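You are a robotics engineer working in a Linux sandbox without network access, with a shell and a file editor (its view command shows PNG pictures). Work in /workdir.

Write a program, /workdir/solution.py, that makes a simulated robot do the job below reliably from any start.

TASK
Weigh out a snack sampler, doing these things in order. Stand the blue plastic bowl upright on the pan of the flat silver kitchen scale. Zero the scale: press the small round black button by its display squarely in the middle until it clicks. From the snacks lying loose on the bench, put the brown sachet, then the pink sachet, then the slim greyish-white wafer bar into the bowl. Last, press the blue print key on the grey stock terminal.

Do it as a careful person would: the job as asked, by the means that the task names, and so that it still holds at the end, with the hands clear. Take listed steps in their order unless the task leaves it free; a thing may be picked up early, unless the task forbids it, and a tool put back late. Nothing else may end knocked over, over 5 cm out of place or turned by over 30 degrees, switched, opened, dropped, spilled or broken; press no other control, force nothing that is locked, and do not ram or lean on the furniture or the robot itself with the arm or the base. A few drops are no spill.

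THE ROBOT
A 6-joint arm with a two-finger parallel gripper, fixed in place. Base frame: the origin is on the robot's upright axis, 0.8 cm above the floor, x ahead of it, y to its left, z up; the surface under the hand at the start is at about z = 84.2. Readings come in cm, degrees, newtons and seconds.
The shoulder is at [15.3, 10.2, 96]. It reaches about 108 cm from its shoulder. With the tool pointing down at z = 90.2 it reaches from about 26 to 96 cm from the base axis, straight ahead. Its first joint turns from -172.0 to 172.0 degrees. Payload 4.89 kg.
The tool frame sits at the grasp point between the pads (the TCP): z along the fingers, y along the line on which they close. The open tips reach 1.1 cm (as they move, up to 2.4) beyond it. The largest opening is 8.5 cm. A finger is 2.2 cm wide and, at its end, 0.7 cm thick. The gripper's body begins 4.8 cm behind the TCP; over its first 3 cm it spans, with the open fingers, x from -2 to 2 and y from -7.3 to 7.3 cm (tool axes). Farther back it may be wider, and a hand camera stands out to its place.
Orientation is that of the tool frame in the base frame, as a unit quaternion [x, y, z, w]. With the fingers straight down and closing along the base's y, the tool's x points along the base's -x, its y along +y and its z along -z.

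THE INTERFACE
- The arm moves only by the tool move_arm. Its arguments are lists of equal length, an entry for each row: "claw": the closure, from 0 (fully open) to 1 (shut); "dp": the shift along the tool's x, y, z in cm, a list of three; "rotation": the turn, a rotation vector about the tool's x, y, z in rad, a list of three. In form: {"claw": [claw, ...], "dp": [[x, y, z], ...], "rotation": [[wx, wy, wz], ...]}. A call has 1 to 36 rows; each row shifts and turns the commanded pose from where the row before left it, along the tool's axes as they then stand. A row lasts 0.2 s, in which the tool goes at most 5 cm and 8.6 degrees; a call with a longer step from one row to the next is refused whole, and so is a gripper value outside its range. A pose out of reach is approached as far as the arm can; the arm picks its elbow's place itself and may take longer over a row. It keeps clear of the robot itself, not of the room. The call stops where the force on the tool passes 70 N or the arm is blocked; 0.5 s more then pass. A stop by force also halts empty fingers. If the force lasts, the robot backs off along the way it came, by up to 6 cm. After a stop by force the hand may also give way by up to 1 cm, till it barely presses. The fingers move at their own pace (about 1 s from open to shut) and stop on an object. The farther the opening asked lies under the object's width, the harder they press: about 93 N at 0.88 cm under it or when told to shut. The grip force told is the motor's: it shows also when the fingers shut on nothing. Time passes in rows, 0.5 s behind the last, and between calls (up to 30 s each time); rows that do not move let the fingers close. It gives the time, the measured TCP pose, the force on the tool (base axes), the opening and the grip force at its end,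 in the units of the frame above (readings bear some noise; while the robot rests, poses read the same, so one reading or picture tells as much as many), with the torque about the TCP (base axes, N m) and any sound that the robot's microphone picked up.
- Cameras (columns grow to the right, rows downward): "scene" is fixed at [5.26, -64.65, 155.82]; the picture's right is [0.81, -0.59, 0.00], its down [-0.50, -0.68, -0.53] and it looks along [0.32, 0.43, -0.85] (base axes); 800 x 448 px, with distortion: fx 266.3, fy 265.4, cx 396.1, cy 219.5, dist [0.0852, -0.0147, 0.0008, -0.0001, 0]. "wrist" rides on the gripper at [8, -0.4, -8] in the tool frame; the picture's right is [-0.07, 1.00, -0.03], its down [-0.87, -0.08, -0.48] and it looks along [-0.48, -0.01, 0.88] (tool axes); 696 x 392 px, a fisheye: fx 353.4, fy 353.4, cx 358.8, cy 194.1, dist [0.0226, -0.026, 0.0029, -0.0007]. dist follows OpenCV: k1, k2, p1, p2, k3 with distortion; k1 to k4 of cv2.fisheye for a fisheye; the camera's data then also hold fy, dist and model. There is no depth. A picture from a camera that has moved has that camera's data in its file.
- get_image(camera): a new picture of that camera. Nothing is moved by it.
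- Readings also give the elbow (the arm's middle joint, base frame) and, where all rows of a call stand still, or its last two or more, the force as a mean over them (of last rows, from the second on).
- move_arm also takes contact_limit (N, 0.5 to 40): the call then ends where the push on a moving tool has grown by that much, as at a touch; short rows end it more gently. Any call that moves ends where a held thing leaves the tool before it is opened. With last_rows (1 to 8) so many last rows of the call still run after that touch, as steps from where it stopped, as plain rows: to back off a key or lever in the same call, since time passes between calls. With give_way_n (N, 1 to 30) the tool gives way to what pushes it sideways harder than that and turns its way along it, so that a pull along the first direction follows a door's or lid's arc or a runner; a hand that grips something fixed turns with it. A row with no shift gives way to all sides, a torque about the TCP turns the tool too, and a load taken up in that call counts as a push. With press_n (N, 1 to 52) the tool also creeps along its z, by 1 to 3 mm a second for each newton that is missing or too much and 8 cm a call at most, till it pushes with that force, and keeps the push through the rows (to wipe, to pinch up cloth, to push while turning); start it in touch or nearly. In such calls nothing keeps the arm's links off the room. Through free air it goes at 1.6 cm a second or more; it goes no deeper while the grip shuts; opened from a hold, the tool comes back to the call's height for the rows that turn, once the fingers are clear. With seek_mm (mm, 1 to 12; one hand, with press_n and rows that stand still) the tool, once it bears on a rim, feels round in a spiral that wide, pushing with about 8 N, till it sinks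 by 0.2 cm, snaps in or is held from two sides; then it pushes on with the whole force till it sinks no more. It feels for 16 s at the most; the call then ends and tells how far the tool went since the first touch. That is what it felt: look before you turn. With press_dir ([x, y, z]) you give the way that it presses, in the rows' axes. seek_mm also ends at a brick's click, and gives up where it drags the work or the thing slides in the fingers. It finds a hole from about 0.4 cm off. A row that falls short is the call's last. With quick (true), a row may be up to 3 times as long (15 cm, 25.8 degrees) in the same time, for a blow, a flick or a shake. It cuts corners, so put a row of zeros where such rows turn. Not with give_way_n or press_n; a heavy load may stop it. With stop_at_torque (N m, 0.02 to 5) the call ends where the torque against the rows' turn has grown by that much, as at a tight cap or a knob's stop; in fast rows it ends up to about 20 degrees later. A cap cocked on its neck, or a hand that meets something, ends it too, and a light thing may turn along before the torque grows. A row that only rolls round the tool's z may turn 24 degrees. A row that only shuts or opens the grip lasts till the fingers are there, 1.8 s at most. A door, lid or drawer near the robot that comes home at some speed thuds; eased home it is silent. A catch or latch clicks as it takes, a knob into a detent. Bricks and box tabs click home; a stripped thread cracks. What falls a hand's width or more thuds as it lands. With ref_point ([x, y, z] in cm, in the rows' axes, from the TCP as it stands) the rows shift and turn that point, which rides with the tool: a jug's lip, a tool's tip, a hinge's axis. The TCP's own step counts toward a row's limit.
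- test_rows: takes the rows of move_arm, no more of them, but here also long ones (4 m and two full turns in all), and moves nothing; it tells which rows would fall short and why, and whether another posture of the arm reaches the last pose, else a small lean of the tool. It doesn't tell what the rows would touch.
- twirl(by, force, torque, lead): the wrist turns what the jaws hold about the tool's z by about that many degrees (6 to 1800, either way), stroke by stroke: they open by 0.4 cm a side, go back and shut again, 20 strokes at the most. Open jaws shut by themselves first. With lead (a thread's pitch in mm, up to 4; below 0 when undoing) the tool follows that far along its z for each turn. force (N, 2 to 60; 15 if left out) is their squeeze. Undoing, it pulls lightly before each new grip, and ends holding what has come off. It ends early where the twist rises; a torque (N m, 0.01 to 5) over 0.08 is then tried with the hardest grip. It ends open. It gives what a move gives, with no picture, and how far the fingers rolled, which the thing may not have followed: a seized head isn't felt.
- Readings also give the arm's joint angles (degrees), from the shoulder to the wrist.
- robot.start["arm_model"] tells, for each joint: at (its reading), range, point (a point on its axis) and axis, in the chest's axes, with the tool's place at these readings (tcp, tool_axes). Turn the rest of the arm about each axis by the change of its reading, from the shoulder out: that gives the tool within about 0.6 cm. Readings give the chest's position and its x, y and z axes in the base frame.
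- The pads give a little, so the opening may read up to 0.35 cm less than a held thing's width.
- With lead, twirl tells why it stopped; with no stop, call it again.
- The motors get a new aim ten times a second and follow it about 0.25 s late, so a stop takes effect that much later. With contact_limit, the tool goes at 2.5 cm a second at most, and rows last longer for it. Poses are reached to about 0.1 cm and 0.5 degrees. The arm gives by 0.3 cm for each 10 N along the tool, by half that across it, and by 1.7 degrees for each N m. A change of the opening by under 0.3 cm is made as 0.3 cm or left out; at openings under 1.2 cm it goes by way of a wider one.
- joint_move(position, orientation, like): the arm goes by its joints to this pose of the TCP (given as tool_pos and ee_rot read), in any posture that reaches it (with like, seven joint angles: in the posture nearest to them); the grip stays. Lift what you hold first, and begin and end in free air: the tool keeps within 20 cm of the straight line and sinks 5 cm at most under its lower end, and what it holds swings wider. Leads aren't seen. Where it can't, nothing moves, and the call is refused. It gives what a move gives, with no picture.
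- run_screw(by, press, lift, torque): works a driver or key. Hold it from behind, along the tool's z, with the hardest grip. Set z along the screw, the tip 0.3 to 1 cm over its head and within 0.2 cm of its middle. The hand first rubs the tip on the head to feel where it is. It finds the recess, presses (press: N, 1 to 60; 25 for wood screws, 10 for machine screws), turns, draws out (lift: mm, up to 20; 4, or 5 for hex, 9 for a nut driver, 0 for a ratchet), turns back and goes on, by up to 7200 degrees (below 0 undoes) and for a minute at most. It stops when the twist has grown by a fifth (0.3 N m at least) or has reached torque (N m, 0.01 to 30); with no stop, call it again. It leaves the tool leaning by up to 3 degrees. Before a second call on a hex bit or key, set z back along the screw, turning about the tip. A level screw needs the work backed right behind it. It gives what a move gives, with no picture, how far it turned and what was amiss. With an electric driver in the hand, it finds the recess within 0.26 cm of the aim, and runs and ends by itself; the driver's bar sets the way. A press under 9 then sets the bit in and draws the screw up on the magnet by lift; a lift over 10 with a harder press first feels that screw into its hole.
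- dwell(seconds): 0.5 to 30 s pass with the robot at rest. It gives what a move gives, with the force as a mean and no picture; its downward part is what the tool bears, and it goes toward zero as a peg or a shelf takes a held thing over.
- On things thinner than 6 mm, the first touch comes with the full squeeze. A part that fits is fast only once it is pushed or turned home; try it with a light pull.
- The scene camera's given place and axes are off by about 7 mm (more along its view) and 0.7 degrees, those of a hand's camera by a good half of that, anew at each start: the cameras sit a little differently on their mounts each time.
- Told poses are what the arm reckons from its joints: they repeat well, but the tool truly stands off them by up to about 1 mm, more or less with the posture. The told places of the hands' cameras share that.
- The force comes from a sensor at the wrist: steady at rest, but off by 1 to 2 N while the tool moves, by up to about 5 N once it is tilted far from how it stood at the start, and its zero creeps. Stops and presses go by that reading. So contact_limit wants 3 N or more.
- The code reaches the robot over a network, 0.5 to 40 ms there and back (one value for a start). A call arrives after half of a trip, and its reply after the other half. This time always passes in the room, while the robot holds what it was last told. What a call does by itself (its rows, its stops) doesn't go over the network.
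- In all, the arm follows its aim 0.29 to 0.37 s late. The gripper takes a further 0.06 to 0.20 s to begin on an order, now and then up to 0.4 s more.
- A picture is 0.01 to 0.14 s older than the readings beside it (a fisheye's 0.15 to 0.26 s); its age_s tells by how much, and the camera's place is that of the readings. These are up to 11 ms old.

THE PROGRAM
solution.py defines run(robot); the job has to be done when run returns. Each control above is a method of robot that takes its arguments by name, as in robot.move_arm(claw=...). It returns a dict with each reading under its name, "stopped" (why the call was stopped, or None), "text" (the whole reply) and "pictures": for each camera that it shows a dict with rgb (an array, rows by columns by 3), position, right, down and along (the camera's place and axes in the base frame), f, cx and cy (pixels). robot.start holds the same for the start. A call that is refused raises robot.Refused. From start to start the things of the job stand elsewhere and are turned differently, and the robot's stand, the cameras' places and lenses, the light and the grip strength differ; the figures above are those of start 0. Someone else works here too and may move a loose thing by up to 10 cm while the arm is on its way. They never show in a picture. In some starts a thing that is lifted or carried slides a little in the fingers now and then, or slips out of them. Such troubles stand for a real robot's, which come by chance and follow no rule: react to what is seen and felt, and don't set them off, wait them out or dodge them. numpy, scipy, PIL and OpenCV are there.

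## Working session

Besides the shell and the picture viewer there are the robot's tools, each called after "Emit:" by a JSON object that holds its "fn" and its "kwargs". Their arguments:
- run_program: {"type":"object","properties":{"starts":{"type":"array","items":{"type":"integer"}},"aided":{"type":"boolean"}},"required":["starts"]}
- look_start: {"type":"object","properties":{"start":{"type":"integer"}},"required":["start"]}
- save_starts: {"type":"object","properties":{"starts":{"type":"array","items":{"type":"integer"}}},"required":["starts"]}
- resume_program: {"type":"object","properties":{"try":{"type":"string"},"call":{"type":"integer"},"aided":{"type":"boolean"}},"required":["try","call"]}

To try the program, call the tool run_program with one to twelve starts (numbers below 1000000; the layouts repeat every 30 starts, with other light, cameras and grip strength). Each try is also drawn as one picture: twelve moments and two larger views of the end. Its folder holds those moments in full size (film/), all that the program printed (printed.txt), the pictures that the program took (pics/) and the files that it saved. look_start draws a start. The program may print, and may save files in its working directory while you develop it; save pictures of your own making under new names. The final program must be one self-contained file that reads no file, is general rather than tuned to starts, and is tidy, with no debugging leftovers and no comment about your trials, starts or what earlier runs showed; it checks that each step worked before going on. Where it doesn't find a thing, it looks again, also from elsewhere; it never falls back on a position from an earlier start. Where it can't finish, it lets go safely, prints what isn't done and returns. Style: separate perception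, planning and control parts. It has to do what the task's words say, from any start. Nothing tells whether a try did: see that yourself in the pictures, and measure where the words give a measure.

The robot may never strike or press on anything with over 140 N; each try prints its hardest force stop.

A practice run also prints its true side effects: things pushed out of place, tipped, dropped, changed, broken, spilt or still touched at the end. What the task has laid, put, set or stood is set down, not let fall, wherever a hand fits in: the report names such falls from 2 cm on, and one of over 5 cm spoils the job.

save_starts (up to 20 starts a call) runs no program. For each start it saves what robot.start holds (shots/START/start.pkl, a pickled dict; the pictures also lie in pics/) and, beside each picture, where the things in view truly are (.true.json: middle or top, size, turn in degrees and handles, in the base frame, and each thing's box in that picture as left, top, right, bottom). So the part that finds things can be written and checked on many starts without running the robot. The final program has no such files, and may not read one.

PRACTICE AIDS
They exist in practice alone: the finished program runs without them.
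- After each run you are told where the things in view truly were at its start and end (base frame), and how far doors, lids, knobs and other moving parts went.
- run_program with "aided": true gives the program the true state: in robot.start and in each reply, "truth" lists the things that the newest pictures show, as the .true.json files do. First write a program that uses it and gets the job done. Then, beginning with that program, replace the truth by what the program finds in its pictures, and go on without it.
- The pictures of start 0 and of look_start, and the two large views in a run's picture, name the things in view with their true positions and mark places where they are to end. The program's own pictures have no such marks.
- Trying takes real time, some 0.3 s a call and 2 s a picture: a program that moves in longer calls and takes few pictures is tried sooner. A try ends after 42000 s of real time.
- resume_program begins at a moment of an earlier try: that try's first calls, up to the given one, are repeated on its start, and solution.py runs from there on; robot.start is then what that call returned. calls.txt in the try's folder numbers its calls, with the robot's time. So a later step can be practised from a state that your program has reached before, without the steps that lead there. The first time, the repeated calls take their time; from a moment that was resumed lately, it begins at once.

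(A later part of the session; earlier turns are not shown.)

View /workdir/view/b.png

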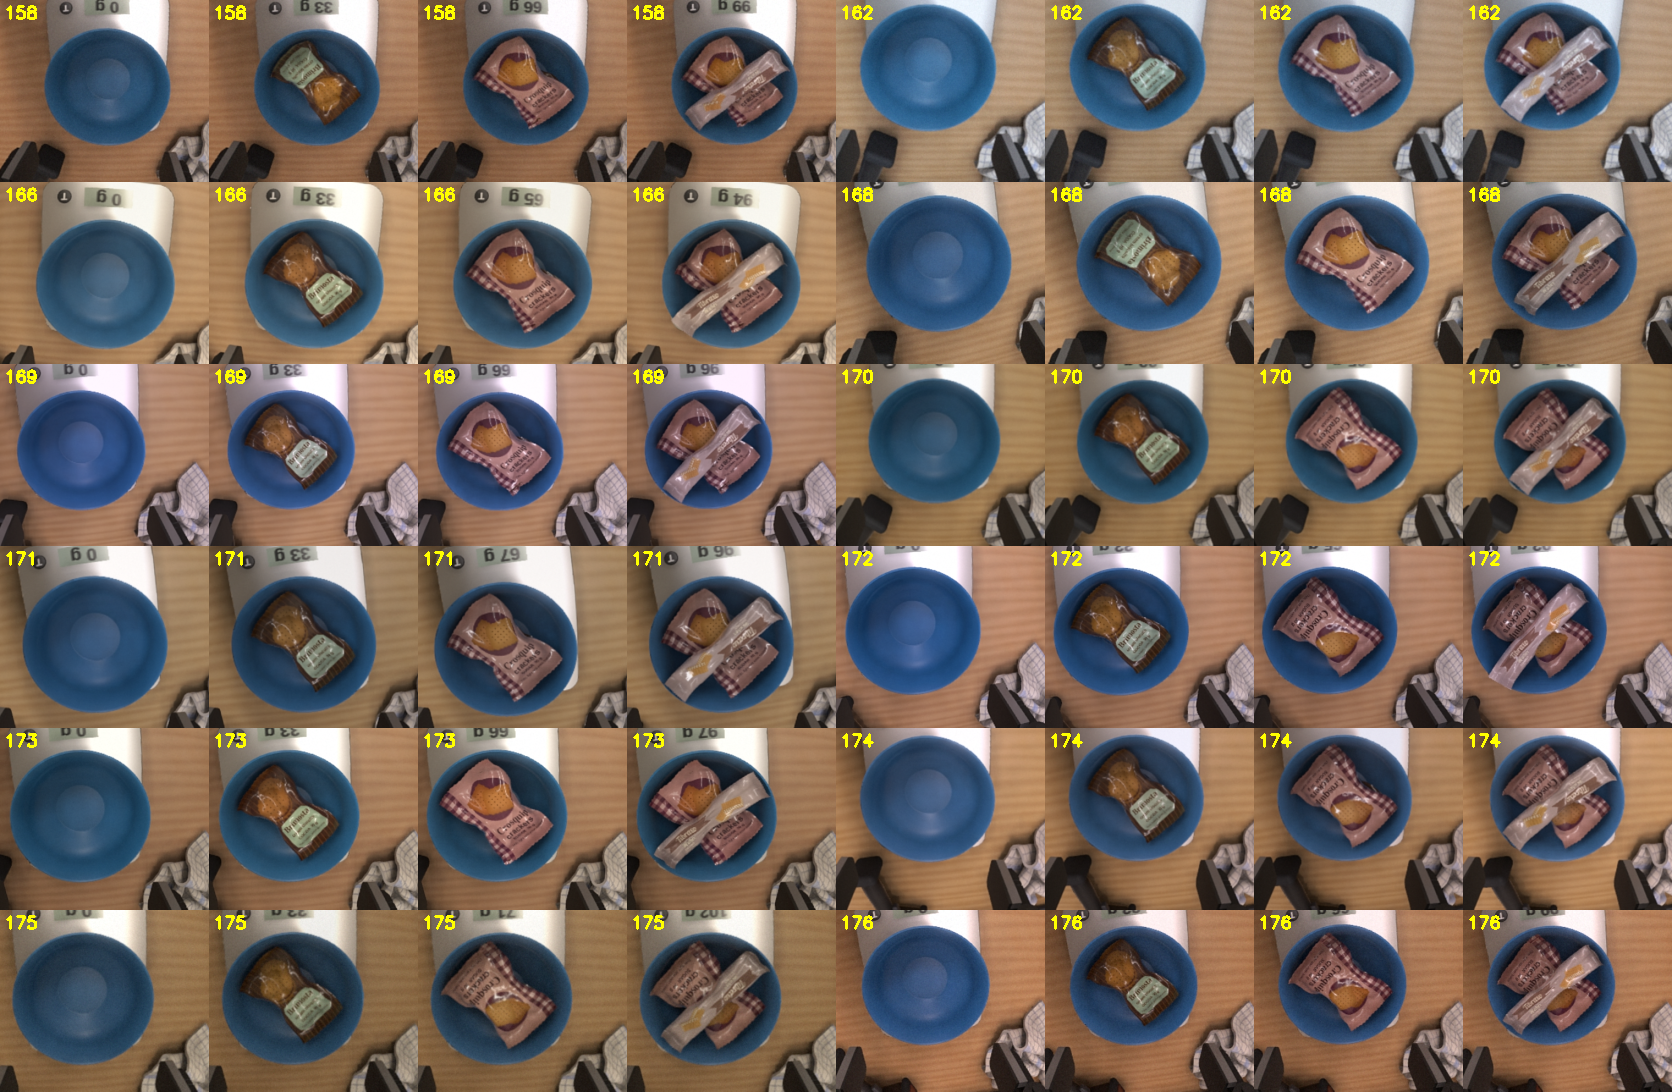

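View /workdir/runs/035_start170/film.png

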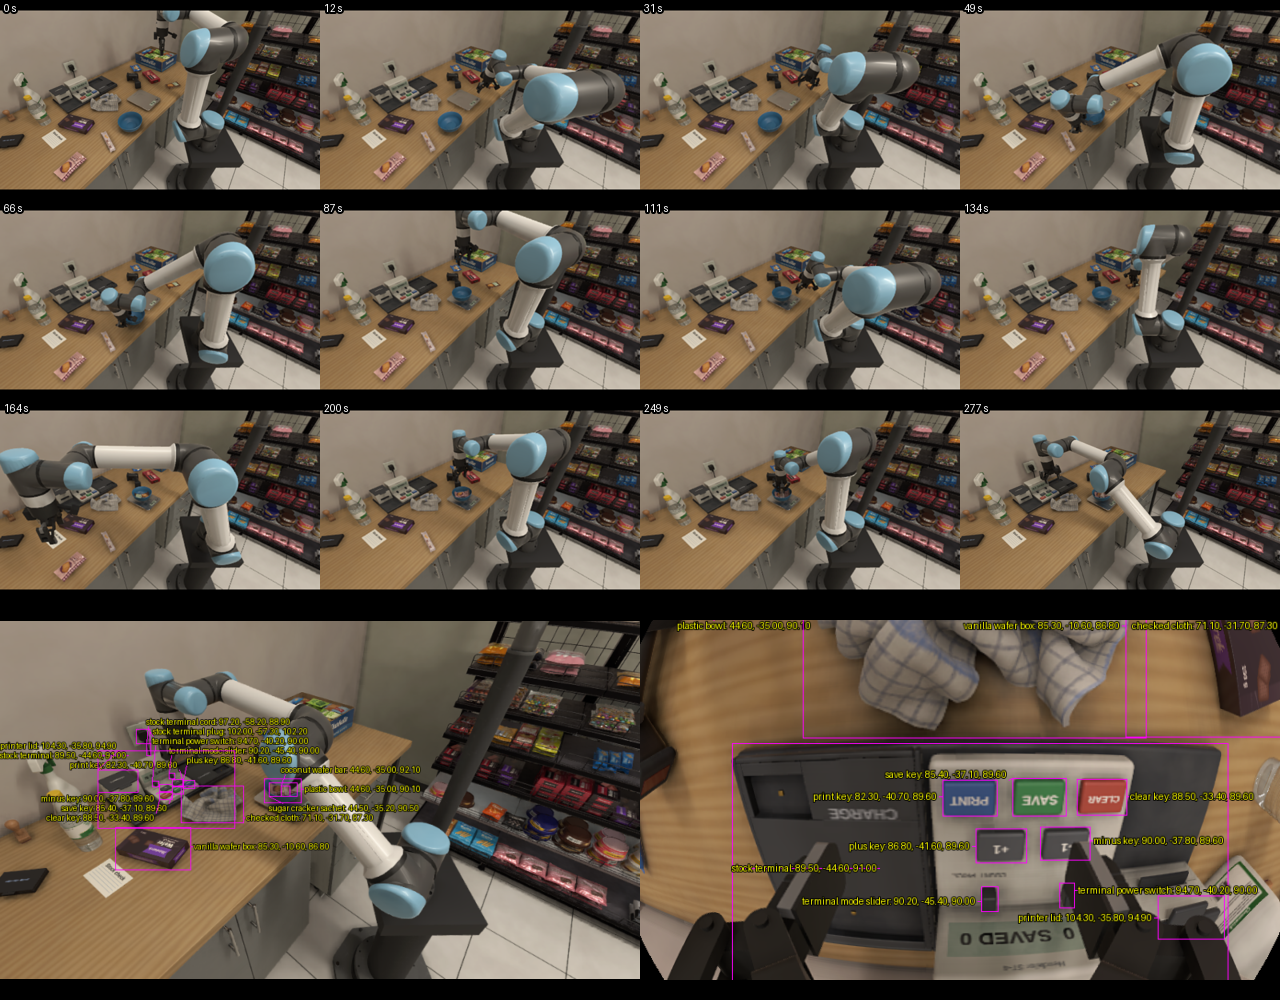

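Emit:
{"fn": "run_program", "kwargs": {"starts": [177,178,179,180,181,182,183,184,185,186,187,189]}}

```text
start 177: the program ran to its end; ended at 321 s after 235 calls; force stops 0; side effects: none; picture: runs/036_start177/film.png
truly, at the start (base frame, cm): plastic bowl middle [56.5, -10.5, 87.3], turned 42.0 degrees; kitchen scale pan top [42.5, -37.1, 86.0], turned -134.0 degrees; kitchen scale tare button middle [31.2, -33.8, 86.1], slid to -0.0 (shut 0.0, open 0.2); cocoa biscuit sachet middle [14.4, -51.4, 85.1], turned -34.0 degrees; sugar cracker sachet middle [79.0, 18.5, 85.1], turned 85.0 degrees; coconut wafer bar middle [71.5, -0.6, 85.1], turned 37.0 degrees; print key middle [79.6, -41.9, 88.5], slid to -0.0 (shut 0.0, open 0.3); kitchen scale middle [41.2, -35.9, 85.1], turned -134.0 degrees; checked cloth middle [68.4, -32.9, 86.3], its own corners [[75.0, -41.2, 84.5], [63.3, -41.7, 84.6], [59.1, -24.0, 84.5], [79.8, -33.6, 88.6]], 36% lying open; scanner trigger middle [49.8, -61.5, 87.5], slid to -0.0 (shut 0.0, open 0.4); barcode scanner middle [48.8, -59.7, 87.5], turned -172.0 degrees
truly, at the end (base frame, cm): plastic bowl middle [42.4, -37.0, 89.1], turned 44.0 degrees; kitchen scale pan top [42.5, -37.1, 86.0], turned -134.0 degrees; kitchen scale tare button middle [31.2, -33.8, 86.1], slid to -0.0 (shut 0.0, open 0.2); sugar cracker sachet middle [42.2, -37.0, 89.5]; coconut wafer bar middle [42.4, -37.0, 91.2]; print key middle [79.6, -41.9, 88.5], slid to -0.0 (shut 0.0, open 0.3); save key middle [82.7, -38.2, 88.5], slid to -0.0 (shut 0.0, open 0.3); plus key middle [84.1, -42.7, 88.5], slid to -0.0 (shut 0.0, open 0.3); minus key middle [87.4, -38.9, 88.5], slid to -0.0 (shut 0.0, open 0.3); clear key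 middle [85.8, -34.6, 88.5], slid to -0.0 (shut 0.0, open 0.3); terminal mode slider middle [87.5, -46.6, 89.0], slid to 0.0 (shut 0.0, open 1.6); stock terminal middle [86.8, -45.7, 90.0], turned -131.0 degrees; terminal power switch middle [92.0, -41.3, 89.0], slid to 1.6 (shut 0.0, open 1.6); checked cloth middle [68.4, -32.9, 86.3], its own corners [[75.0, -41.2, 84.5], [63.3, -41.7, 84.6], [59.1, -24.0, 84.5], [79.8, -33.6, 88.6]], 36% lying open; printer lid middle [101.6, -36.9, 93.9], turned to -0.0 degrees (shut 0.0, open 105.0); stock terminal plug middle [99.4, -58.4, 101.2], turned -131.0 degrees
truly, parts that move: kitchen scale tare button slides from 0 (shut) to 2 (open) mm: -0 at the start, -0 to 2 on the way, -0 at the end; print key slides from 0 (shut) to 3 (open) mm: -0 at the start, -0 to 3 on the way, -0 at the end; scanner trigger slides from 0 (shut) to 4 (open) mm: -0 at the start, -0 to -0 on the way, -0 at the end; top bench drawer slides from 0 (shut) to 495 (open) mm: 0 at the start, 0 to 0 on the way, 0 at the end; save key slides from 0 (shut) to 3 (open) mm: -0 at the start, -0 to -0 on the way, -0 at the end; clear key slides from 0 (shut) to 3 (open) mm: -0 at the start, -0 to -0 on the way, -0 at the end; plus key slides from 0 (shut) to 3 (open) mm: -0 at the start, -0 to -0 on the way, -0 at the end; minus key slides from 0 (shut) to 3 (open) mm: -0 at the start, -0 to -0 on the way, -0 at the end
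Setback while trying to put the brown sachet into the bowl: it is no longer seen or felt between the fingers
All steps are done.

start 178: the program ran to its end; ended at 258 s after 190 calls; force stops 0; side effects: none; picture: runs/036_start178/film.png
truly, at the start (base frame, cm): plastic bowl middle [43.9, -25.6, 88.6], turned -72.0 degrees; kitchen scale pan top [34.2, -46.9, 87.3], turned -141.0 degrees; kitchen scale tare button middle [23.4, -42.3, 87.4], slid to -0.0 (shut 0.0, open 0.2); cocoa biscuit sachet middle [10.7, -55.3, 86.3], turned -116.0 degrees; sugar cracker sachet middle [79.5, -0.7, 86.3], turned 176.0 degrees; coconut wafer bar middle [66.8, -12.1, 86.4], turned -46.0 degrees; print key middle [71.5, -57.0, 89.8], slid to -0.0 (shut 0.0, open 0.3); vanilla wafer box middle [74.4, -28.5, 87.1], turned -168.0 degrees; checked cloth middle [61.5, -46.7, 87.5], its own corners [[67.0, -55.8, 85.8], [55.4, -54.9, 85.9], [53.3, -36.8, 85.8], [72.7, -48.8, 89.9]], 36% lying open
truly, at the end (base frame, cm): plastic bowl middle [34.4, -46.2, 90.4], turned -70.0 degrees; sugar cracker sachet middle [34.3, -46.2, 90.7]; coconut wafer bar middle [34.0, -46.2, 92.3]; print key middle [71.5, -57.0, 89.8], slid to -0.0 (shut 0.0, open 0.3); save key middle [75.0, -53.8, 89.8], slid to -0.0 (shut 0.0, open 0.3); plus key middle [75.9, -58.4, 89.8], slid to -0.0 (shut 0.0, open 0.3); minus key middle [79.6, -55.0, 89.8], slid to -0.0 (shut 0.0, open 0.3); clear key middle [78.6, -50.5, 89.8], slid to -0.0 (shut 0.0, open 0.3); terminal mode slider middle [78.8, -62.6, 90.2], slid to 0.0 (shut 0.0, open 1.6); stock terminal middle [78.2, -61.7, 91.2], turned -138.0 degrees; checked cloth middle [61.5, -46.7, 87.5], its own corners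 [[67.0, -55.8, 85.8], [55.4, -54.9, 85.9], [53.3, -36.8, 85.8], [72.7, -48.8, 89.9]], 36% lying open; terminal power switch middle [83.9, -58.0, 90.2], slid to 1.6 (shut 0.0, open 1.6); printer lid middle [93.9, -54.7, 95.1], turned to -0.0 degrees (shut 0.0, open 105.0); stock terminal plug middle [89.1, -75.9, 102.5], turned -138.0 degrees; stock terminal cord middle [84.2, -76.2, 89.2]; vanilla wafer box middle [74.4, -28.5, 87.1], turned -168.0 degrees
truly, parts that move: kitchen scale tare button slides from 0 (shut) to 2 (open) mm: -0 at the start, -0 to 2 on the way, -0 at the end; print key slides from 0 (shut) to 3 (open) mm: -0 at the start, -0 to 3 on the way, -0 at the end; scanner trigger slides from 0 (shut) to 4 (open) mm: -0 at the start, -0 to -0 on the way, -0 at the end; top bench drawer slides from 0 (shut) to 495 (open) mm: 0 at the start, 0 to 0 on the way, 0 at the end; save key slides from 0 (shut) to 3 (open) mm: -0 at the start, -0 to -0 on the way, -0 at the end; clear key slides from 0 (shut) to 3 (open) mm: -0 at the start, -0 to -0 on the way, -0 at the end; second bench drawer slides from 0 (shut) to 495 (open) mm: 0 at the start, 0 to 0 on the way, 0 at the end; plus key slides from 0 (shut) to 3 (open) mm: -0 at the start, -0 to -0 on the way, -0 at the end
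All steps are done.

start 179: the program ran to its end; ended at 278 s after 190 calls; force stops 0; side effects: none; picture: runs/036_start179/film.png
truly, at the start (base frame, cm): plastic bowl middle [40.9, 22.3, 88.6], turned -94.0 degrees; kitchen scale pan top [52.9, -5.5, 87.3], turned -97.0 degrees; kitchen scale tare button middle [41.9, -9.8, 87.4], slid to -0.0 (shut 0.0, open 0.2); cocoa biscuit sachet middle [35.9, -38.2, 86.3], turned 16.0 degrees; sugar cracker sachet middle [45.4, 71.8, 86.3], turned 50.0 degrees; coconut wafer bar middle [57.3, 50.2, 86.4], turned -49.0 degrees; print key middle [86.8, 12.0, 89.8], slid to -0.0 (shut 0.0, open 0.3); kitchen scale middle [51.1, -5.3, 86.4], turned -97.0 degrees
truly, at the end (base frame, cm): plastic bowl middle [52.8, -5.4, 90.4], turned -93.0 degrees; sugar cracker sachet middle [52.6, -5.6, 90.7]; coconut wafer bar middle [52.8, -5.5, 92.2]; print key middle [86.8, 12.0, 89.8], slid to -0.0 (shut 0.0, open 0.3); plus key middle [91.0, 14.0, 89.8], slid to -0.0 (shut 0.0, open 0.3); save key middle [87.2, 16.8, 89.8], slid to -0.0 (shut 0.0, open 0.3); minus key middle [91.4, 19.0, 89.8], slid to -0.0 (shut 0.0, open 0.3); terminal mode slider middle [96.0, 12.9, 90.2], slid to 0.0 (shut 0.0, open 1.6); clear key middle [87.6, 21.6, 89.8], slid to -0.0 (shut 0.0, open 0.3); stock terminal middle [94.9, 13.2, 91.2], turned -95.0 degrees; terminal power switch middle [96.6, 19.7, 90.2], slid to 1.6 (shut 0.0, open 1.6); checked cloth middle [72.5, 12.8, 87.5], its own corners [[82.7, 9.9, 85.8], [73.5, 2.7, 85.9], [59.8, 14.5, 85.8], [82.2, 18.9, 89.9]], 36% lying open; printer lid middle [101.8, 28.9, 95.1], turned to -0.0 degrees (shut 0.0, open 105.0); stock terminal plug middle [112.6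, 10.2, 102.5], turned -95.0 degrees; stock terminal cord middle [109.2, 6.6, 89.2]; vanilla wafer box middle [73.0, 34.2, 87.1], turned -67.0 degrees
truly, parts that move: kitchen scale tare button slides from 0 (shut) to 2 (open) mm: -0 at the start, -0 to 2 on the way, -0 at the end; print key slides from 0 (shut) to 3 (open) mm: -0 at the start, -0 to 3 on the way, -0 at the end; scanner trigger slides from 0 (shut) to 4 (open) mm: -0 at the start, -0 to -0 on the way, -0 at the end; top bench drawer slides from 0 (shut) to 495 (open) mm: 0 at the start, 0 to 0 on the way, 0 at the end; save key slides from 0 (shut) to 3 (open) mm: -0 at the start, -0 to -0 on the way, -0 at the end; second bench drawer slides from 0 (shut) to 495 (open) mm: 0 at the start, 0 to 0 on the way, 0 at the end; plus key slides from 0 (shut) to 3 (open) mm: -0 at the start, -0 to -0 on the way, -0 at the end; clear key slides from 0 (shut) to 3 (open) mm: -0 at the start, -0 to -0 on the way, -0 at the end
All steps are done.

start 180: the program ran to its end; ended at 246 s after 190 calls; force stops 0; side effects: none; picture: runs/036_start180/film.png
truly, at the start (base frame, cm): plastic bowl middle [48.7, -7.2, 87.2], turned -127.0 degrees; kitchen scale pan top [40.4, -40.9, 86.0], turned -132.0 degrees; kitchen scale tare button middle [28.9, -38.1, 86.1], slid to -0.0 (shut 0.0, open 0.2); cocoa biscuit sachet middle [16.3, -68.9, 85.0], turned 121.0 degrees; sugar cracker sachet middle [66.6, 10.7, 85.0], turned 36.0 degrees; coconut wafer bar middle [60.0, -12.6, 85.1], turned -59.0 degrees; print key middle [78.0, -44.5, 88.5], slid to -0.0 (shut 0.0, open 0.3); kitchen scale middle [39.0, -39.7, 85.1], turned -132.0 degrees; barcode scanner middle [44.4, -64.3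, 87.5], turned -154.0 degrees; chocolate wafer box middle [33.7, -76.0, 85.8], turned -131.0 degrees
truly, at the end (base frame, cm): plastic bowl middle [40.8, -40.9, 89.0], turned -129.0 degrees; sugar cracker sachet middle [40.7, -40.8, 89.3]; coconut wafer bar middle [40.8, -40.8, 90.9]; print key middle [78.0, -44.5, 88.5], slid to -0.0 (shut 0.0, open 0.3); save key middle [80.9, -40.8, 88.5], slid to -0.0 (shut 0.0, open 0.3); plus key middle [82.5, -45.2, 88.5], slid to -0.0 (shut 0.0, open 0.3); minus key middle [85.6, -41.3, 88.5], slid to -0.0 (shut 0.0, open 0.3); clear key middle [83.9, -37.0, 88.5], slid to -0.0 (shut 0.0, open 0.3); terminal mode slider middle [86.1, -49.0, 88.9], slid to 0.0 (shut 0.0, open 1.6); stock terminal middle [85.3, -48.1, 89.9], turned -129.0 degrees; terminal power switch middle [90.4, -43.6, 88.9], slid to 1.6 (shut 0.0, open 1.6); checked cloth middle [66.5, -35.9, 86.2], its own corners [[73.3, -44.1, 84.4], [61.7, -45.0, 84.5], [56.9, -27.4, 84.4], [77.9, -36.3, 88.6]], 36% lying open; printer lid middle [99.8, -38.8, 93.8], turned to -0.0 degrees (shut 0.0, open 105.0); stock terminal plug middle [98.3, -60.4, 101.2], turned -129.0 degrees; stock terminal cord middle [93.5, -61.5, 87.8]; vanilla wafer box middle [81.0, -15.6, 85.8], turned -142.0 degrees
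truly, parts that move: kitchen scale tare button slides from 0 (shut) to 2 (open) mm: -0 at the start, -0 to 2 on the way, -0 at the end; print key slides from 0 (shut) to 3 (open) mm: -0 at the start, -0 to 3 on the way, -0 at the end; scanner trigger slides from 0 (shut) to 4 (open) mm: -0 at the start, -0 to -0 on the way, -0 at the end; top bench drawer slides from 0 (shut) to 495 (open) mm: 0 at the start, 0 to 0 on the way, 0 at the end; save key slides from 0 (shut) to 3 (open) mm: -0 at the start, -0 to -0 on the way, -0 at the end; plus key slides from 0 (shut) to 3 (open) mm: -0 at the start, -0 to -0 on the way, -0 at the end; second bench drawer slides from 0 (shut) to 495 (open) mm: 0 at the start, 0 to 0 on the way, 0 at the end; clear key slides from 0 (shut) to 3 (open) mm: -0 at the start, -0 to -0 on the way, -0 at the end
All steps are done.

start 181: the program ran to its end; ended at 253 s after 199 calls; force stops 0; side effects: none; picture: runs/036_start181/film.png
truly, at the start (base frame, cm): plastic bowl middle [54.2, -11.3, 87.4], turned -21.0 degrees; kitchen scale pan top [42.4, -37.1, 86.1], turned -137.0 degrees; kitchen scale tare button middle [31.3, -33.1, 86.2], slid to -0.0 (shut 0.0, open 0.2); cocoa biscuit sachet middle [11.7, -63.7, 85.2], turned -125.0 degrees; sugar cracker sachet middle [80.4, 24.8, 85.2], turned -55.0 degrees; coconut wafer bar middle [59.0, 2.4, 85.2], turned -156.0 degrees; print key middle [80.2, -43.5, 88.6], slid to -0.0 (shut 0.0, open 0.3); checked cloth middle [69.4, -34.1, 86.4], its own corners [[75.6, -42.7, 84.6], [64.0, -42.7, 84.7], [60.4, -24.9, 84.6], [80.8, -35.2, 88.7]], 36% lying open; kitchen scale middle [41.1, -35.7, 85.2], turned -137.0 degrees; vanilla wafer box middle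 [80.8, -17.2, 85.9], turned -120.0 degrees
truly, at the end (base frame, cm): plastic bowl middle [42.4, -37.0, 89.2], turned -25.0 degrees; sugar cracker sachet middle [42.9, -36.9, 89.6]; coconut wafer bar middle [42.4, -37.2, 91.1]; print key middle [80.2, -43.5, 88.6], slid to -0.0 (shut 0.0, open 0.3); save key middle [83.5, -39.9, 88.6], slid to -0.0 (shut 0.0, open 0.3); plus key middle [84.7, -44.5, 88.6], slid to -0.0 (shut 0.0, open 0.3); minus key middle [88.1, -40.8, 88.6], slid to -0.0 (shut 0.0, open 0.3); clear key middle [86.7, -36.4, 88.6], slid to -0.0 (shut 0.0, open 0.3); terminal mode slider middle [88.0, -48.4, 89.1], slid to 0.0 (shut 0.0, open 1.6); stock terminal middle [87.3, -47.5, 90.1], turned -133.0 degrees; checked cloth middle [69.4, -34.1, 86.4], its own corners [[75.6, -42.7, 84.6], [64.0, -42.7, 84.7], [60.4, -24.9, 84.6], [80.8, -35.2, 88.7]], 36% lying open; terminal power switch middle [92.7, -43.4, 89.1], slid to 1.6 (shut 0.0, open 1.6); printer lid middle [102.4, -39.3, 94.0], turned to -0.0 degrees (shut 0.0, open 105.0); stock terminal plug middle [99.4, -60.7, 101.3], turned -133.0 degrees; stock terminal cord middle [94.6, -61.5, 88.0]; vanilla wafer box middle [80.8, -17.2, 85.9], turned -120.0 degrees
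truly, parts that move: kitchen scale tare button slides from 0 (shut) to 2 (open) mm: -0 at the start, -0 to 1.6 on the way, -0 at the end; print key slides from 0 (shut) to 3 (open) mm: -0 at the start, -0 to 3 on the way, -0 at the end; scanner trigger slides from 0 (shut) to 4 (open) mm: -0 at the start, -0 to -0 on the way, -0 at the end; top bench drawer slides from 0 (shut) to 495 (open) mm: 0 at the start, 0 to 0 on the way, 0 at the end; save key slides from 0 (shut) to 3 (open) mm: -0 at the start, -0 to -0 on the way, -0 at the end; clear key slides from 0 (shut) to 3 (open) mm: -0 at the start, -0 to -0 on the way, -0 at the end; plus key slides from 0 (shut) to 3 (open) mm: -0 at the start, -0 to -0 on the way, -0 at the end; minus key slides from 0 (shut) to 3 (open) mm: -0 at the start, -0 to -0 on the way, -0 at the end
Setback while trying to put the pink sachet into the bowl: the pink sachet isn't where it was seen
All steps are done.

start 182: the program ran to its end; ended at 266 s after 190 calls; force stops 0; side effects: none; picture: runs/036_start182/film.png
truly, at the start (base frame, cm): plastic bowl middle [52.7, -15.7, 88.6], turned 40.0 degrees; kitchen scale pan top [35.6, -38.1, 87.3], turned -138.0 degrees; kitchen scale tare button middle [24.6, -34.0, 87.4], slid to -0.0 (shut 0.0, open 0.2); cocoa biscuit sachet middle [9.4, -51.6, 86.4], turned -7.0 degrees; sugar cracker sachet middle [82.6, 17.0, 86.4], turned -39.0 degrees; coconut wafer bar middle [80.1, -6.0, 86.4], turned 124.0 degrees; print key middle [71.8, -48.8, 89.8], slid to -0.0 (shut 0.0, open 0.3)
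truly, at the end (base frame, cm): plastic bowl middle [35.8, -37.9, 90.4], turned 42.0 degrees; kitchen scale tare button middle [24.6, -34.0, 87.4], slid to -0.0 (shut 0.0, open 0.2); cocoa biscuit sachet middle [35.8, -38.0, 89.5]; sugar cracker sachet middle [35.5, -38.0, 90.7]; coconut wafer bar middle [35.9, -38.0, 92.3]; print key middle [71.8, -48.8, 89.8], slid to -0.0 (shut 0.0, open 0.3); plus key middle [76.2, -50.3, 89.8], slid to -0.0 (shut 0.0, open 0.3); save key middle [75.3, -45.6, 89.8], slid to -0.0 (shut 0.0, open 0.3); minus key middle [79.9, -46.9, 89.8], slid to -0.0 (shut 0.0, open 0.3); terminal mode slider middle [79.1, -54.5, 90.3], slid to 0.0 (shut 0.0, open 1.6); clear key middle [78.9, -42.4, 89.8], slid to -0.0 (shut 0.0, open 0.3); stock terminal middle [78.5, -53.6, 91.3], turned -138.0 degrees; checked cloth middle [61.9, -38.5, 87.6], its own corners [[67.3, -47.6, 85.8], [55.7, -46.6, 85.9], [53.8, -28.5, 85.8], [73.1, -40.7, 89.9]], 36% lying open; printer lid middle [94.2, -46.7, 95.2], turned to -0.0 degrees (shut 0.0, open 105.0); barcode scanner middle [41.7, -58.0, 88.8], turned -116.0 degrees; scanner trigger middle [43.8, -58.1, 88.8], slid to -0.0 (shut 0.0, open 0.4)
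truly, parts that move: kitchen scale tare button slides from 0 (shut) to 2 (open) mm: -0 at the start, -0 to 2 on the way, -0 at the end; print key slides from 0 (shut) to 3 (open) mm: -0 at the start, -0 to 3 on the way, -0 at the end; scanner trigger slides from 0 (shut) to 4 (open) mm: -0 at the start, -0 to -0 on the way, -0 at the end; top bench drawer slides from 0 (shut) to 495 (open) mm: 0 at the start, 0 to 0 on the way, 0 at the end; save key slides from 0 (shut) to 3 (open) mm: -0 at the start, -0 to -0 on the way, -0 at the end; clear key slides from 0 (shut) to 3 (open) mm: -0 at the start, -0 to -0 on the way, -0 at the end; plus key slides from 0 (shut) to 3 (open) mm: -0 at the start, -0 to -0 on the way, -0 at the end; minus key slides from 0 (shut) to 3 (open) mm: -0 at the start, -0 to -0 on the way, -0 at the end
All steps are done.

start 183: the program ran to its end; ended at 253 s after 190 calls; force stops 0; side effects: none; picture: runs/036_start183/film.png
truly, at the start (base frame, cm): plastic bowl middle [45.2, -17.6, 87.4], turned 96.0 degrees; kitchen scale pan top [37.9, -39.7, 86.1], turned -134.0 degrees; kitchen scale tare button middle [26.6, -36.4, 86.2], slid to -0.0 (shut 0.0, open 0.2); cocoa biscuit sachet middle [7.9, -56.0, 85.1], turned -61.0 degrees; sugar cracker sachet middle [91.3, 14.3, 85.1], turned -53.0 degrees; coconut wafer bar middle [58.5, -3.3, 85.2], turned 60.0 degrees; print key middle [74.9, -47.0, 88.6], slid to -0.0 (shut 0.0, open 0.3)
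truly, at the end (base frame, cm): plastic bowl middle [37.0, -39.2, 89.2], turned 94.0 degrees; kitchen scale tare button middle [26.6, -36.4, 86.2], slid to -0.0 (shut 0.0, open 0.2); cocoa biscuit sachet middle [37.3, -39.3, 88.2]; sugar cracker sachet middle [37.1, -39.1, 89.5]; coconut wafer bar middle [37.5, -39.3, 91.0]; print key middle [74.9, -47.0, 88.6], slid to -0.0 (shut 0.0, open 0.3); save key middle [78.1, -43.5, 88.6], slid to -0.0 (shut 0.0, open 0.3); plus key middle [79.3, -48.1, 88.6], slid to -0.0 (shut 0.0, open 0.3); minus key middle [82.8, -44.4, 88.6], slid to -0.0 (shut 0.0, open 0.3); terminal mode slider middle [82.6, -52.1, 89.0], slid to 0.0 (shut 0.0, open 1.6); clear key middle [81.4, -40.0, 88.6], slid to -0.0 (shut 0.0, open 0.3); stock terminal middle [81.9, -51.2, 90.0], turned -133.0 degrees; terminal power switch middle [87.3, -47.0, 89.0], slid to 1.6 (shut 0.0, open 1.6); checked cloth middle [64.1, -37.5, 86.3], its own corners [[70.3, -46.1, 84.6], [58.6, -46.1, 84.7], [55.2, -28.2, 84.6], [75.5, -38.7, 88.7]], 36% lying open; printer lid middle [97.1, -43.1, 93.9], turned to -0.0 degrees (shut 0.0, open 105.0); stock terminal cord middle [89.0, -65.2, 88.0]
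truly, parts that move: kitchen scale tare button slides from 0 (shut) to 2 (open) mm: -0 at the start, -0 to 0.7 on the way, -0 at the end; print key slides from 0 (shut) to 3 (open) mm: -0 at the start, -0 to 3 on the way, -0 at the end; scanner trigger slides from 0 (shut) to 4 (open) mm: -0 at the start, -0 to -0 on the way, -0 at the end; top bench drawer slides from 0 (shut) to 495 (open) mm: 0 at the start, 0 to 0 on the way, 0 at the end; save key slides from 0 (shut) to 3 (open) mm: -0 at the start, -0 to -0 on the way, -0 at the end; clear key slides from 0 (shut) to 3 (open) mm: -0 at the start, -0 to -0 on the way, -0 at the end; plus key slides from 0 (shut) to 3 (open) mm: -0 at the start, -0 to -0 on the way, -0 at the end; minus key slides from 0 (shut) to 3 (open) mm: -0 at the start, -0 to -0 on the way, -0 at the end
All steps are done.

start 184: the program ran to its end; ended at 282 s after 190 calls; force stops 0; side effects: none; picture: runs/036_start184/film.png
truly, at the start (base frame, cm): plastic bowl middle [54.4, -5.9, 87.5], turned -73.0 degrees; kitchen scale pan top [38.7, -37.5, 86.3], turned -137.0 degrees; kitchen scale tare button middle [27.5, -33.7, 86.4], slid to -0.0 (shut 0.0, open 0.2); cocoa biscuit sachet middle [7.9, -59.6, 85.3], turned -113.0 degrees; sugar cracker sachet middle [85.3, 11.1, 85.3], turned 166.0 degrees; coconut wafer bar middle [67.9, 6.9, 85.4], turned -42.0 degrees; print key middle [75.3, -45.5, 88.8], slid to -0.0 (shut 0.0, open 0.3); scanner trigger middle [38.5, -60.5, 87.8], slid to -0.0 (shut 0.0, open 0.4); barcode scanner middle [37.3, -58.9, 87.8], turned -165.0 degrees; kitchen scale middle [37.4, -36.2, 85.4], turned -137.0 degrees; chocolate wafer box middle [26.0, -70.1, 86.1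], turned -157.0 degrees; cheese cracker sachet middle [16.8, -87.0, 94.2], turned -137.0 degrees
truly, at the end (base frame, cm): plastic bowl middle [38.0, -37.5, 89.3], turned -82.0 degrees; sugar cracker sachet middle [37.9, -37.4, 89.7]; coconut wafer bar middle [38.0, -37.4, 91.4]; print key middle [75.3, -45.5, 88.8], slid to -0.0 (shut 0.0, open 0.3); plus key middle [79.7, -46.7, 88.8], slid to -0.0 (shut 0.0, open 0.3); save key middle [78.7, -42.1, 88.8], slid to -0.0 (shut 0.0, open 0.3); minus key middle [83.3, -43.2, 88.8], slid to -0.0 (shut 0.0, open 0.3); terminal mode slider middle [82.8, -50.9, 89.2], slid to 0.0 (shut 0.0, open 1.6); clear key middle [82.1, -38.8, 88.8], slid to -0.0 (shut 0.0, open 0.3); stock terminal middle [82.1, -49.9, 90.2], turned -136.0 degrees; terminal power switch middle [87.7, -46.0, 89.2], slid to 1.6 (shut 0.0, open 1.6); checked cloth middle [64.9, -35.5, 86.5], its own corners [[70.7, -44.4, 84.8], [59.1, -43.8, 84.8], [56.5, -25.9, 84.8], [76.3, -37.2, 88.9]], 36% lying open; printer lid middle [97.6, -42.5, 94.1], turned to -0.0 degrees (shut 0.0, open 105.0); stock terminal plug middle [93.5, -63.7, 101.5], turned -136.0 degrees; stock terminal cord middle [88.6, -64.2, 88.1]; vanilla wafer box middle [81.0, -16.3, 86.1], turned -139.0 degrees
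truly, parts that move: kitchen scale tare button slides from 0 (shut) to 2 (open) mm: -0 at the start, -0 to 1.5 on the way, -0 at the end; print key slides from 0 (shut) to 3 (open) mm: -0 at the start, -0 to 3 on the way, -0 at the end; scanner trigger slides from 0 (shut) to 4 (open) mm: -0 at the start, -0 to -0 on the way, -0 at the end; top bench drawer slides from 0 (shut) to 495 (open) mm: 0 at the start, 0 to 0 on the way, 0 at the end; save key slides from 0 (shut) to 3 (open) mm: -0 at the start, -0 to -0 on the way, -0 at the end; clear key slides from 0 (shut) to 3 (open) mm: -0 at the start, -0 to -0 on the way, -0 at the end; plus key slides from 0 (shut) to 3 (open) mm: -0 at the start, -0 to -0 on the way, -0 at the end; minus key slides from 0 (shut) to 3 (open) mm: -0 at the start, -0 to -0 on the way, -0 at the end
All steps are done.

start 185: the program ran to its end; ended at 274 s after 190 calls; force stops 0; side effects: none; picture: runs/036_start185/film.png
truly, at the start (base frame, cm): plastic bowl middle [42.9, -21.4, 87.6], turned -24.0 degrees; kitchen scale pan top [36.3, -42.1, 86.3], turned -132.0 degrees; kitchen scale tare button middle [24.9, -39.3, 86.4], slid to -0.0 (shut 0.0, open 0.2); cocoa biscuit sachet middle [16.0, -49.8, 85.3], turned 69.0 degrees; sugar cracker sachet middle [92.0, 5.4, 85.3], turned 31.0 degrees; coconut wafer bar middle [53.9, -4.0, 85.4], turned 31.0 degrees; print key middle [73.6, -48.5, 88.8], slid to -0.0 (shut 0.0, open 0.3)
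truly, at the end (base frame, cm): plastic bowl middle [36.2, -42.5, 89.4], turned -22.0 degrees; kitchen scale pan top [36.3, -42.1, 86.3], turned -132.0 degrees; kitchen scale tare button middle [24.9, -39.3, 86.4], slid to -0.0 (shut 0.0, open 0.2); cocoa biscuit sachet middle [36.3, -42.5, 88.4]; sugar cracker sachet middle [36.0, -43.1, 89.7]; coconut wafer bar middle [36.2, -42.5, 91.4]; print key middle [73.6, -48.5, 88.8], slid to -0.0 (shut 0.0, open 0.3); plus key middle [78.1, -49.4, 88.8], slid to -0.0 (shut 0.0, open 0.3); save key middle [76.8, -44.9, 88.8], slid to -0.0 (shut 0.0, open 0.3); minus key middle [81.5, -45.7, 88.8], slid to -0.0 (shut 0.0, open 0.3); terminal mode slider middle [81.5, -53.3, 89.2], slid to 0.0 (shut 0.0, open 1.6); clear key middle [80.0, -41.3, 88.8], slid to -0.0 (shut 0.0, open 0.3); stock terminal middle [80.8, -52.5, 90.2], turned -132.0 degrees; terminal power switch middle [86.1, -48.2, 89.2], slid to 1.6 (shut 0.0, open 1.6); checked cloth middle [62.6, -39.2, 86.5], its own corners [[69.0, -47.7, 84.8], [57.4, -48.0, 84.9], [53.5, -30.2, 84.8], [74.1, -40.2, 88.9]], 36% lying open; printer lid middle [95.7, -44.0, 94.1], turned to -0.0 degrees (shut 0.0, open 105.0)
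truly, parts that move: kitchen scale tare button slides from 0 (shut) to 2 (open) mm: -0 at the start, -0 to 1.6 on the way, -0 at the end; print key slides from 0 (shut) to 3 (open) mm: -0 at the start, -0 to 3 on the way, -0 at the end; scanner trigger slides from 0 (shut) to 4 (open) mm: -0 at the start, -0 to -0 on the way, -0 at the end; top bench drawer slides from 0 (shut) to 495 (open) mm: 0 at the start, 0 to 0 on the way, 0 at the end; save key slides from 0 (shut) to 3 (open) mm: -0 at the start, -0 to -0 on the way, -0 at the end; clear key slides from 0 (shut) to 3 (open) mm: -0 at the start, -0 to -0 on the way, -0 at the end; plus key slides from 0 (shut) to 3 (open) mm: -0 at the start, -0 to -0 on the way, -0 at the end; minus key slides from 0 (shut) to 3 (open) mm: -0 at the start, -0 to -0 on the way, -0 at the end
All steps are done.

start 186: the program ran to its end; ended at 252 s after 190 calls; force stops 0; side effects: none; picture: runs/036_start186/film.png
truly, at the start (base frame, cm): plastic bowl middle [46.3, -20.1, 88.5], turned 44.0 degrees; kitchen scale pan top [41.0, -41.3, 87.2], turned -130.0 degrees; kitchen scale tare button middle [29.5, -38.7, 87.3], slid to -0.0 (shut 0.0, open 0.2); cocoa biscuit sachet middle [12.2, -59.4, 86.3], turned 162.0 degrees; sugar cracker sachet middle [79.0, 14.3, 86.3], turned -164.0 degrees; coconut wafer bar middle [65.5, -12.3, 86.3], turned 161.0 degrees; print key middle [78.1, -47.2, 89.7], slid to -0.0 (shut 0.0, open 0.3); chocolate wafer box middle [26.6, -74.0, 87.0], turned -115.0 degrees; kitchen scale middle [39.6, -40.1, 86.3], turned -130.0 degrees
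truly, at the end (base frame, cm): plastic bowl middle [41.0, -41.3, 90.3], turned 43.0 degrees; kitchen scale tare button middle [29.5, -38.7, 87.3], slid to -0.0 (shut 0.0, open 0.2); sugar cracker sachet middle [40.8, -41.4, 90.7]; coconut wafer bar middle [40.8, -41.4, 92.2]; print key middle [78.1, -47.2, 89.7], slid to -0.0 (shut 0.0, open 0.3); save key middle [81.3, -43.7, 89.7], slid to -0.0 (shut 0.0, open 0.3); plus key middle [82.6, -48.2, 89.7], slid to -0.0 (shut 0.0, open 0.3); minus key middle [86.0, -44.5, 89.7], slid to -0.0 (shut 0.0, open 0.3); clear key middle [84.6, -40.1, 89.7], slid to -0.0 (shut 0.0, open 0.3); terminal mode slider middle [85.9, -52.2, 90.2], slid to 0.0 (shut 0.0, open 1.6); stock terminal middle [85.2, -51.3, 91.2], turned -132.0 degrees; checked cloth middle [67.2, -37.9, 87.5], its own corners [[73.5, -46.4, 85.7], [61.9, -46.5, 85.8], [58.2, -28.7, 85.7], [78.6, -38.9, 89.8]], 36% lying open; terminal power switch middle [90.6, -47.1, 90.2], slid to 1.6 (shut 0.0, open 1.6); printer lid middle [100.3, -43.0, 95.1], turned to -0.0 degrees (shut 0.0, open 105.0); stock terminal plug middle [97.3, -64.4, 102.4], turned -132.0 degrees; stock terminal cord middle [92.5, -65.2, 89.1]
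truly, parts that move: kitchen scale tare button slides from 0 (shut) to 2 (open) mm: -0 at the start, -0 to 2 on the way, -0 at the end; print key slides from 0 (shut) to 3 (open) mm: -0 at the start, -0 to 3 on the way, -0 at the end; scanner trigger slides from 0 (shut) to 4 (open) mm: -0 at the start, -0 to -0 on the way, -0 at the end; top bench drawer slides from 0 (shut) to 495 (open) mm: 0 at the start, 0 to 0 on the way, 0 at the end; save key slides from 0 (shut) to 3 (open) mm: -0 at the start, -0 to -0 on the way, -0 at the end; clear key slides from 0 (shut) to 3 (open) mm: -0 at the start, -0 to -0 on the way, -0 at the end; plus key slides from 0 (shut) to 3 (open) mm: -0 at the start, -0 to -0 on the way, -0 at the end; minus key slides from 0 (shut) to 3 (open) mm: -0 at the start, -0 to -0 on the way, -0 at the end
All steps are done.

start 187: the program ran to its end; ended at 276 s after 200 calls; force stops 0; side effects: none; picture: runs/036_start187/film.png
truly, at the start (base frame, cm): plastic bowl middle [53.6, -24.0, 87.1], turned -91.0 degrees; kitchen scale pan top [37.7, -46.5, 85.8], turned -135.0 degrees; kitchen scale tare button middle [26.5, -42.9, 85.9], slid to -0.0 (shut 0.0, open 0.2); cocoa biscuit sachet middle [16.2, -64.4, 84.9], turned -143.0 degrees; sugar cracker sachet middle [89.5, -0.8, 84.9], turned -132.0 degrees; coconut wafer bar middle [64.5, -2.4, 84.9], turned -26.0 degrees; print key middle [75.1, -55.2, 88.3], slid to -0.0 (shut 0.0, open 0.3); vanilla wafer box middle [79.0, -30.0, 85.6], turned -133.0 degrees
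truly, at the end (base frame, cm): plastic bowl middle [37.6, -46.5, 88.9], turned -90.0 degrees; kitchen scale tare button middle [26.5, -42.9, 85.9], slid to -0.0 (shut 0.0, open 0.2); cocoa biscuit sachet middle [37.5, -46.5, 87.9]; sugar cracker sachet middle [37.7, -46.8, 89.2]; coconut wafer bar middle [37.5, -46.5, 90.6]; print key middle [75.1, -55.2, 88.3], slid to -0.0 (shut 0.0, open 0.3); save key middle [78.5, -51.8, 88.3], slid to -0.0 (shut 0.0, open 0.3); plus key middle [79.5, -56.4, 88.3], slid to -0.0 (shut 0.0, open 0.3); minus key middle [83.1, -53.0, 88.3], slid to -0.0 (shut 0.0, open 0.3); clear key middle [82.0, -48.5, 88.3], slid to -0.0 (shut 0.0, open 0.3); terminal mode slider middle [82.6, -60.6, 88.8], slid to 0.0 (shut 0.0, open 1.6); stock terminal middle [82.0, -59.7, 89.8], turned -136.0 degrees; checked cloth middle [64.8, -45.2, 86.1], its own corners [[70.5, -54.1, 84.3], [58.9, -53.5, 84.4], [56.3, -35.5, 84.3], [76.1, -46.9, 88.4]], 36% lying open; terminal power switch middle [87.5, -55.8, 88.8], slid to 1.6 (shut 0.0, open 1.6); printer lid middle [97.5, -52.2, 93.7], turned to -0.0 degrees (shut 0.0, open 105.0); stock terminal plug middle [93.3, -73.5, 101.0], turned -136.0 degrees
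truly, parts that move: kitchen scale tare button slides from 0 (shut) to 2 (open) mm: -0 at the start, -0 to 2 on the way, -0 at the end; print key slides from 0 (shut) to 3 (open) mm: -0 at the start, -0 to 3 on the way, -0 at the end; scanner trigger slides from 0 (shut) to 4 (open) mm: -0 at the start, -0 to -0 on the way, -0 at the end; top bench drawer slides from 0 (shut) to 495 (open) mm: 0 at the start, 0 to 0 on the way, 0 at the end; save key slides from 0 (shut) to 3 (open) mm: -0 at the start, -0 to -0 on the way, -0 at the end; clear key slides from 0 (shut) to 3 (open) mm: -0 at the start, -0 to -0 on the way, -0 at the end; plus key slides from 0 (shut) to 3 (open) mm: -0 at the start, -0 to -0 on the way, -0 at the end; minus key slides from 0 (shut) to 3 (open) mm: -0 at the start, -0 to -0 on the way, -0 at the end
All steps are done.

start 189: the program ran to its end; ended at 264 s after 190 calls; force stops 0; side effects: none; picture: runs/036_start189/film.png
truly, at the start (base frame, cm): plastic bowl middle [43.6, -21.6, 87.9], turned 152.0 degrees; kitchen scale pan top [38.3, -41.2, 86.7], turned -134.0 degrees; kitchen scale tare button middle [27.0, -38.0, 86.8], slid to -0.0 (shut 0.0, open 0.2); cocoa biscuit sachet middle [10.3, -64.2, 85.7], turned 34.0 degrees; sugar cracker sachet middle [87.2, 11.8, 85.7], turned 82.0 degrees; coconut wafer bar middle [70.7, -9.2, 85.8], turned 151.0 degrees; print key middle [75.6, -49.5, 89.2], slid to -0.0 (shut 0.0, open 0.3); kitchen scale middle [37.0, -40.0, 85.8], turned -134.0 degrees
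truly, at the end (base frame, cm): plastic bowl middle [38.2, -41.2, 89.7], turned 153.0 degrees; kitchen scale pan top [38.3, -41.2, 86.7], turned -134.0 degrees; kitchen scale tare button middle [27.0, -38.0, 86.8], slid to -0.0 (shut 0.0, open 0.2); sugar cracker sachet middle [38.0, -41.2, 90.1]; coconut wafer bar middle [38.3, -41.3, 91.7]; print key middle [75.6, -49.5, 89.2], slid to -0.0 (shut 0.0, open 0.3); save key middle [78.9, -46.0, 89.2], slid to -0.0 (shut 0.0, open 0.3); plus key middle [80.1, -50.6, 89.2], slid to -0.0 (shut 0.0, open 0.3); minus key middle [83.6, -47.0, 89.2], slid to -0.0 (shut 0.0, open 0.3); clear key middle [82.3, -42.6, 89.2], slid to -0.0 (shut 0.0, open 0.3); terminal mode slider middle [83.3, -54.6, 89.6], slid to 0.0 (shut 0.0, open 1.6); stock terminal middle [82.6, -53.7, 90.6], turned -134.0 degrees; terminal power switch middle [88.1, -49.7, 89.6], slid to 1.6 (shut 0.0, open 1.6); checked cloth middle [65.0, -39.9, 86.9], its own corners [[71.0, -48.6, 85.1], [59.4, -48.4, 85.2], [56.2, -30.5, 85.1], [76.4, -41.2, 89.3]], 36% lying open; printer lid middle [97.9, -45.8, 94.5], turned to -0.0 degrees (shut 0.0, open 105.0); stock terminal plug middle [94.4, -67.2, 101.9], turned -134.0 degrees
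truly, parts that move: kitchen scale tare button slides from 0 (shut) to 2 (open) mm: -0 at the start, -0 to 2 on the way, -0 at the end; print key slides from 0 (shut) to 3 (open) mm: -0 at the start, -0 to 3 on the way, -0 at the end; scanner trigger slides from 0 (shut) to 4 (open) mm: -0 at the start, -0 to -0 on the way, -0 at the end; top bench drawer slides from 0 (shut) to 495 (open) mm: 0 at the start, 0 to 0 on the way, 0 at the end; save key slides from 0 (shut) to 3 (open) mm: -0 at the start, -0 to -0 on the way, -0 at the end; clear key slides from 0 (shut) to 3 (open) mm: -0 at the start, -0 to -0 on the way, -0 at the end; plus key slides from 0 (shut) to 3 (open) mm: -0 at the start, -0 to -0 on the way, -0 at the end; minus key slides from 0 (shut) to 3 (open) mm: -0 at the start, -0 to -0 on the way, -0 at the end
All steps are done.
```

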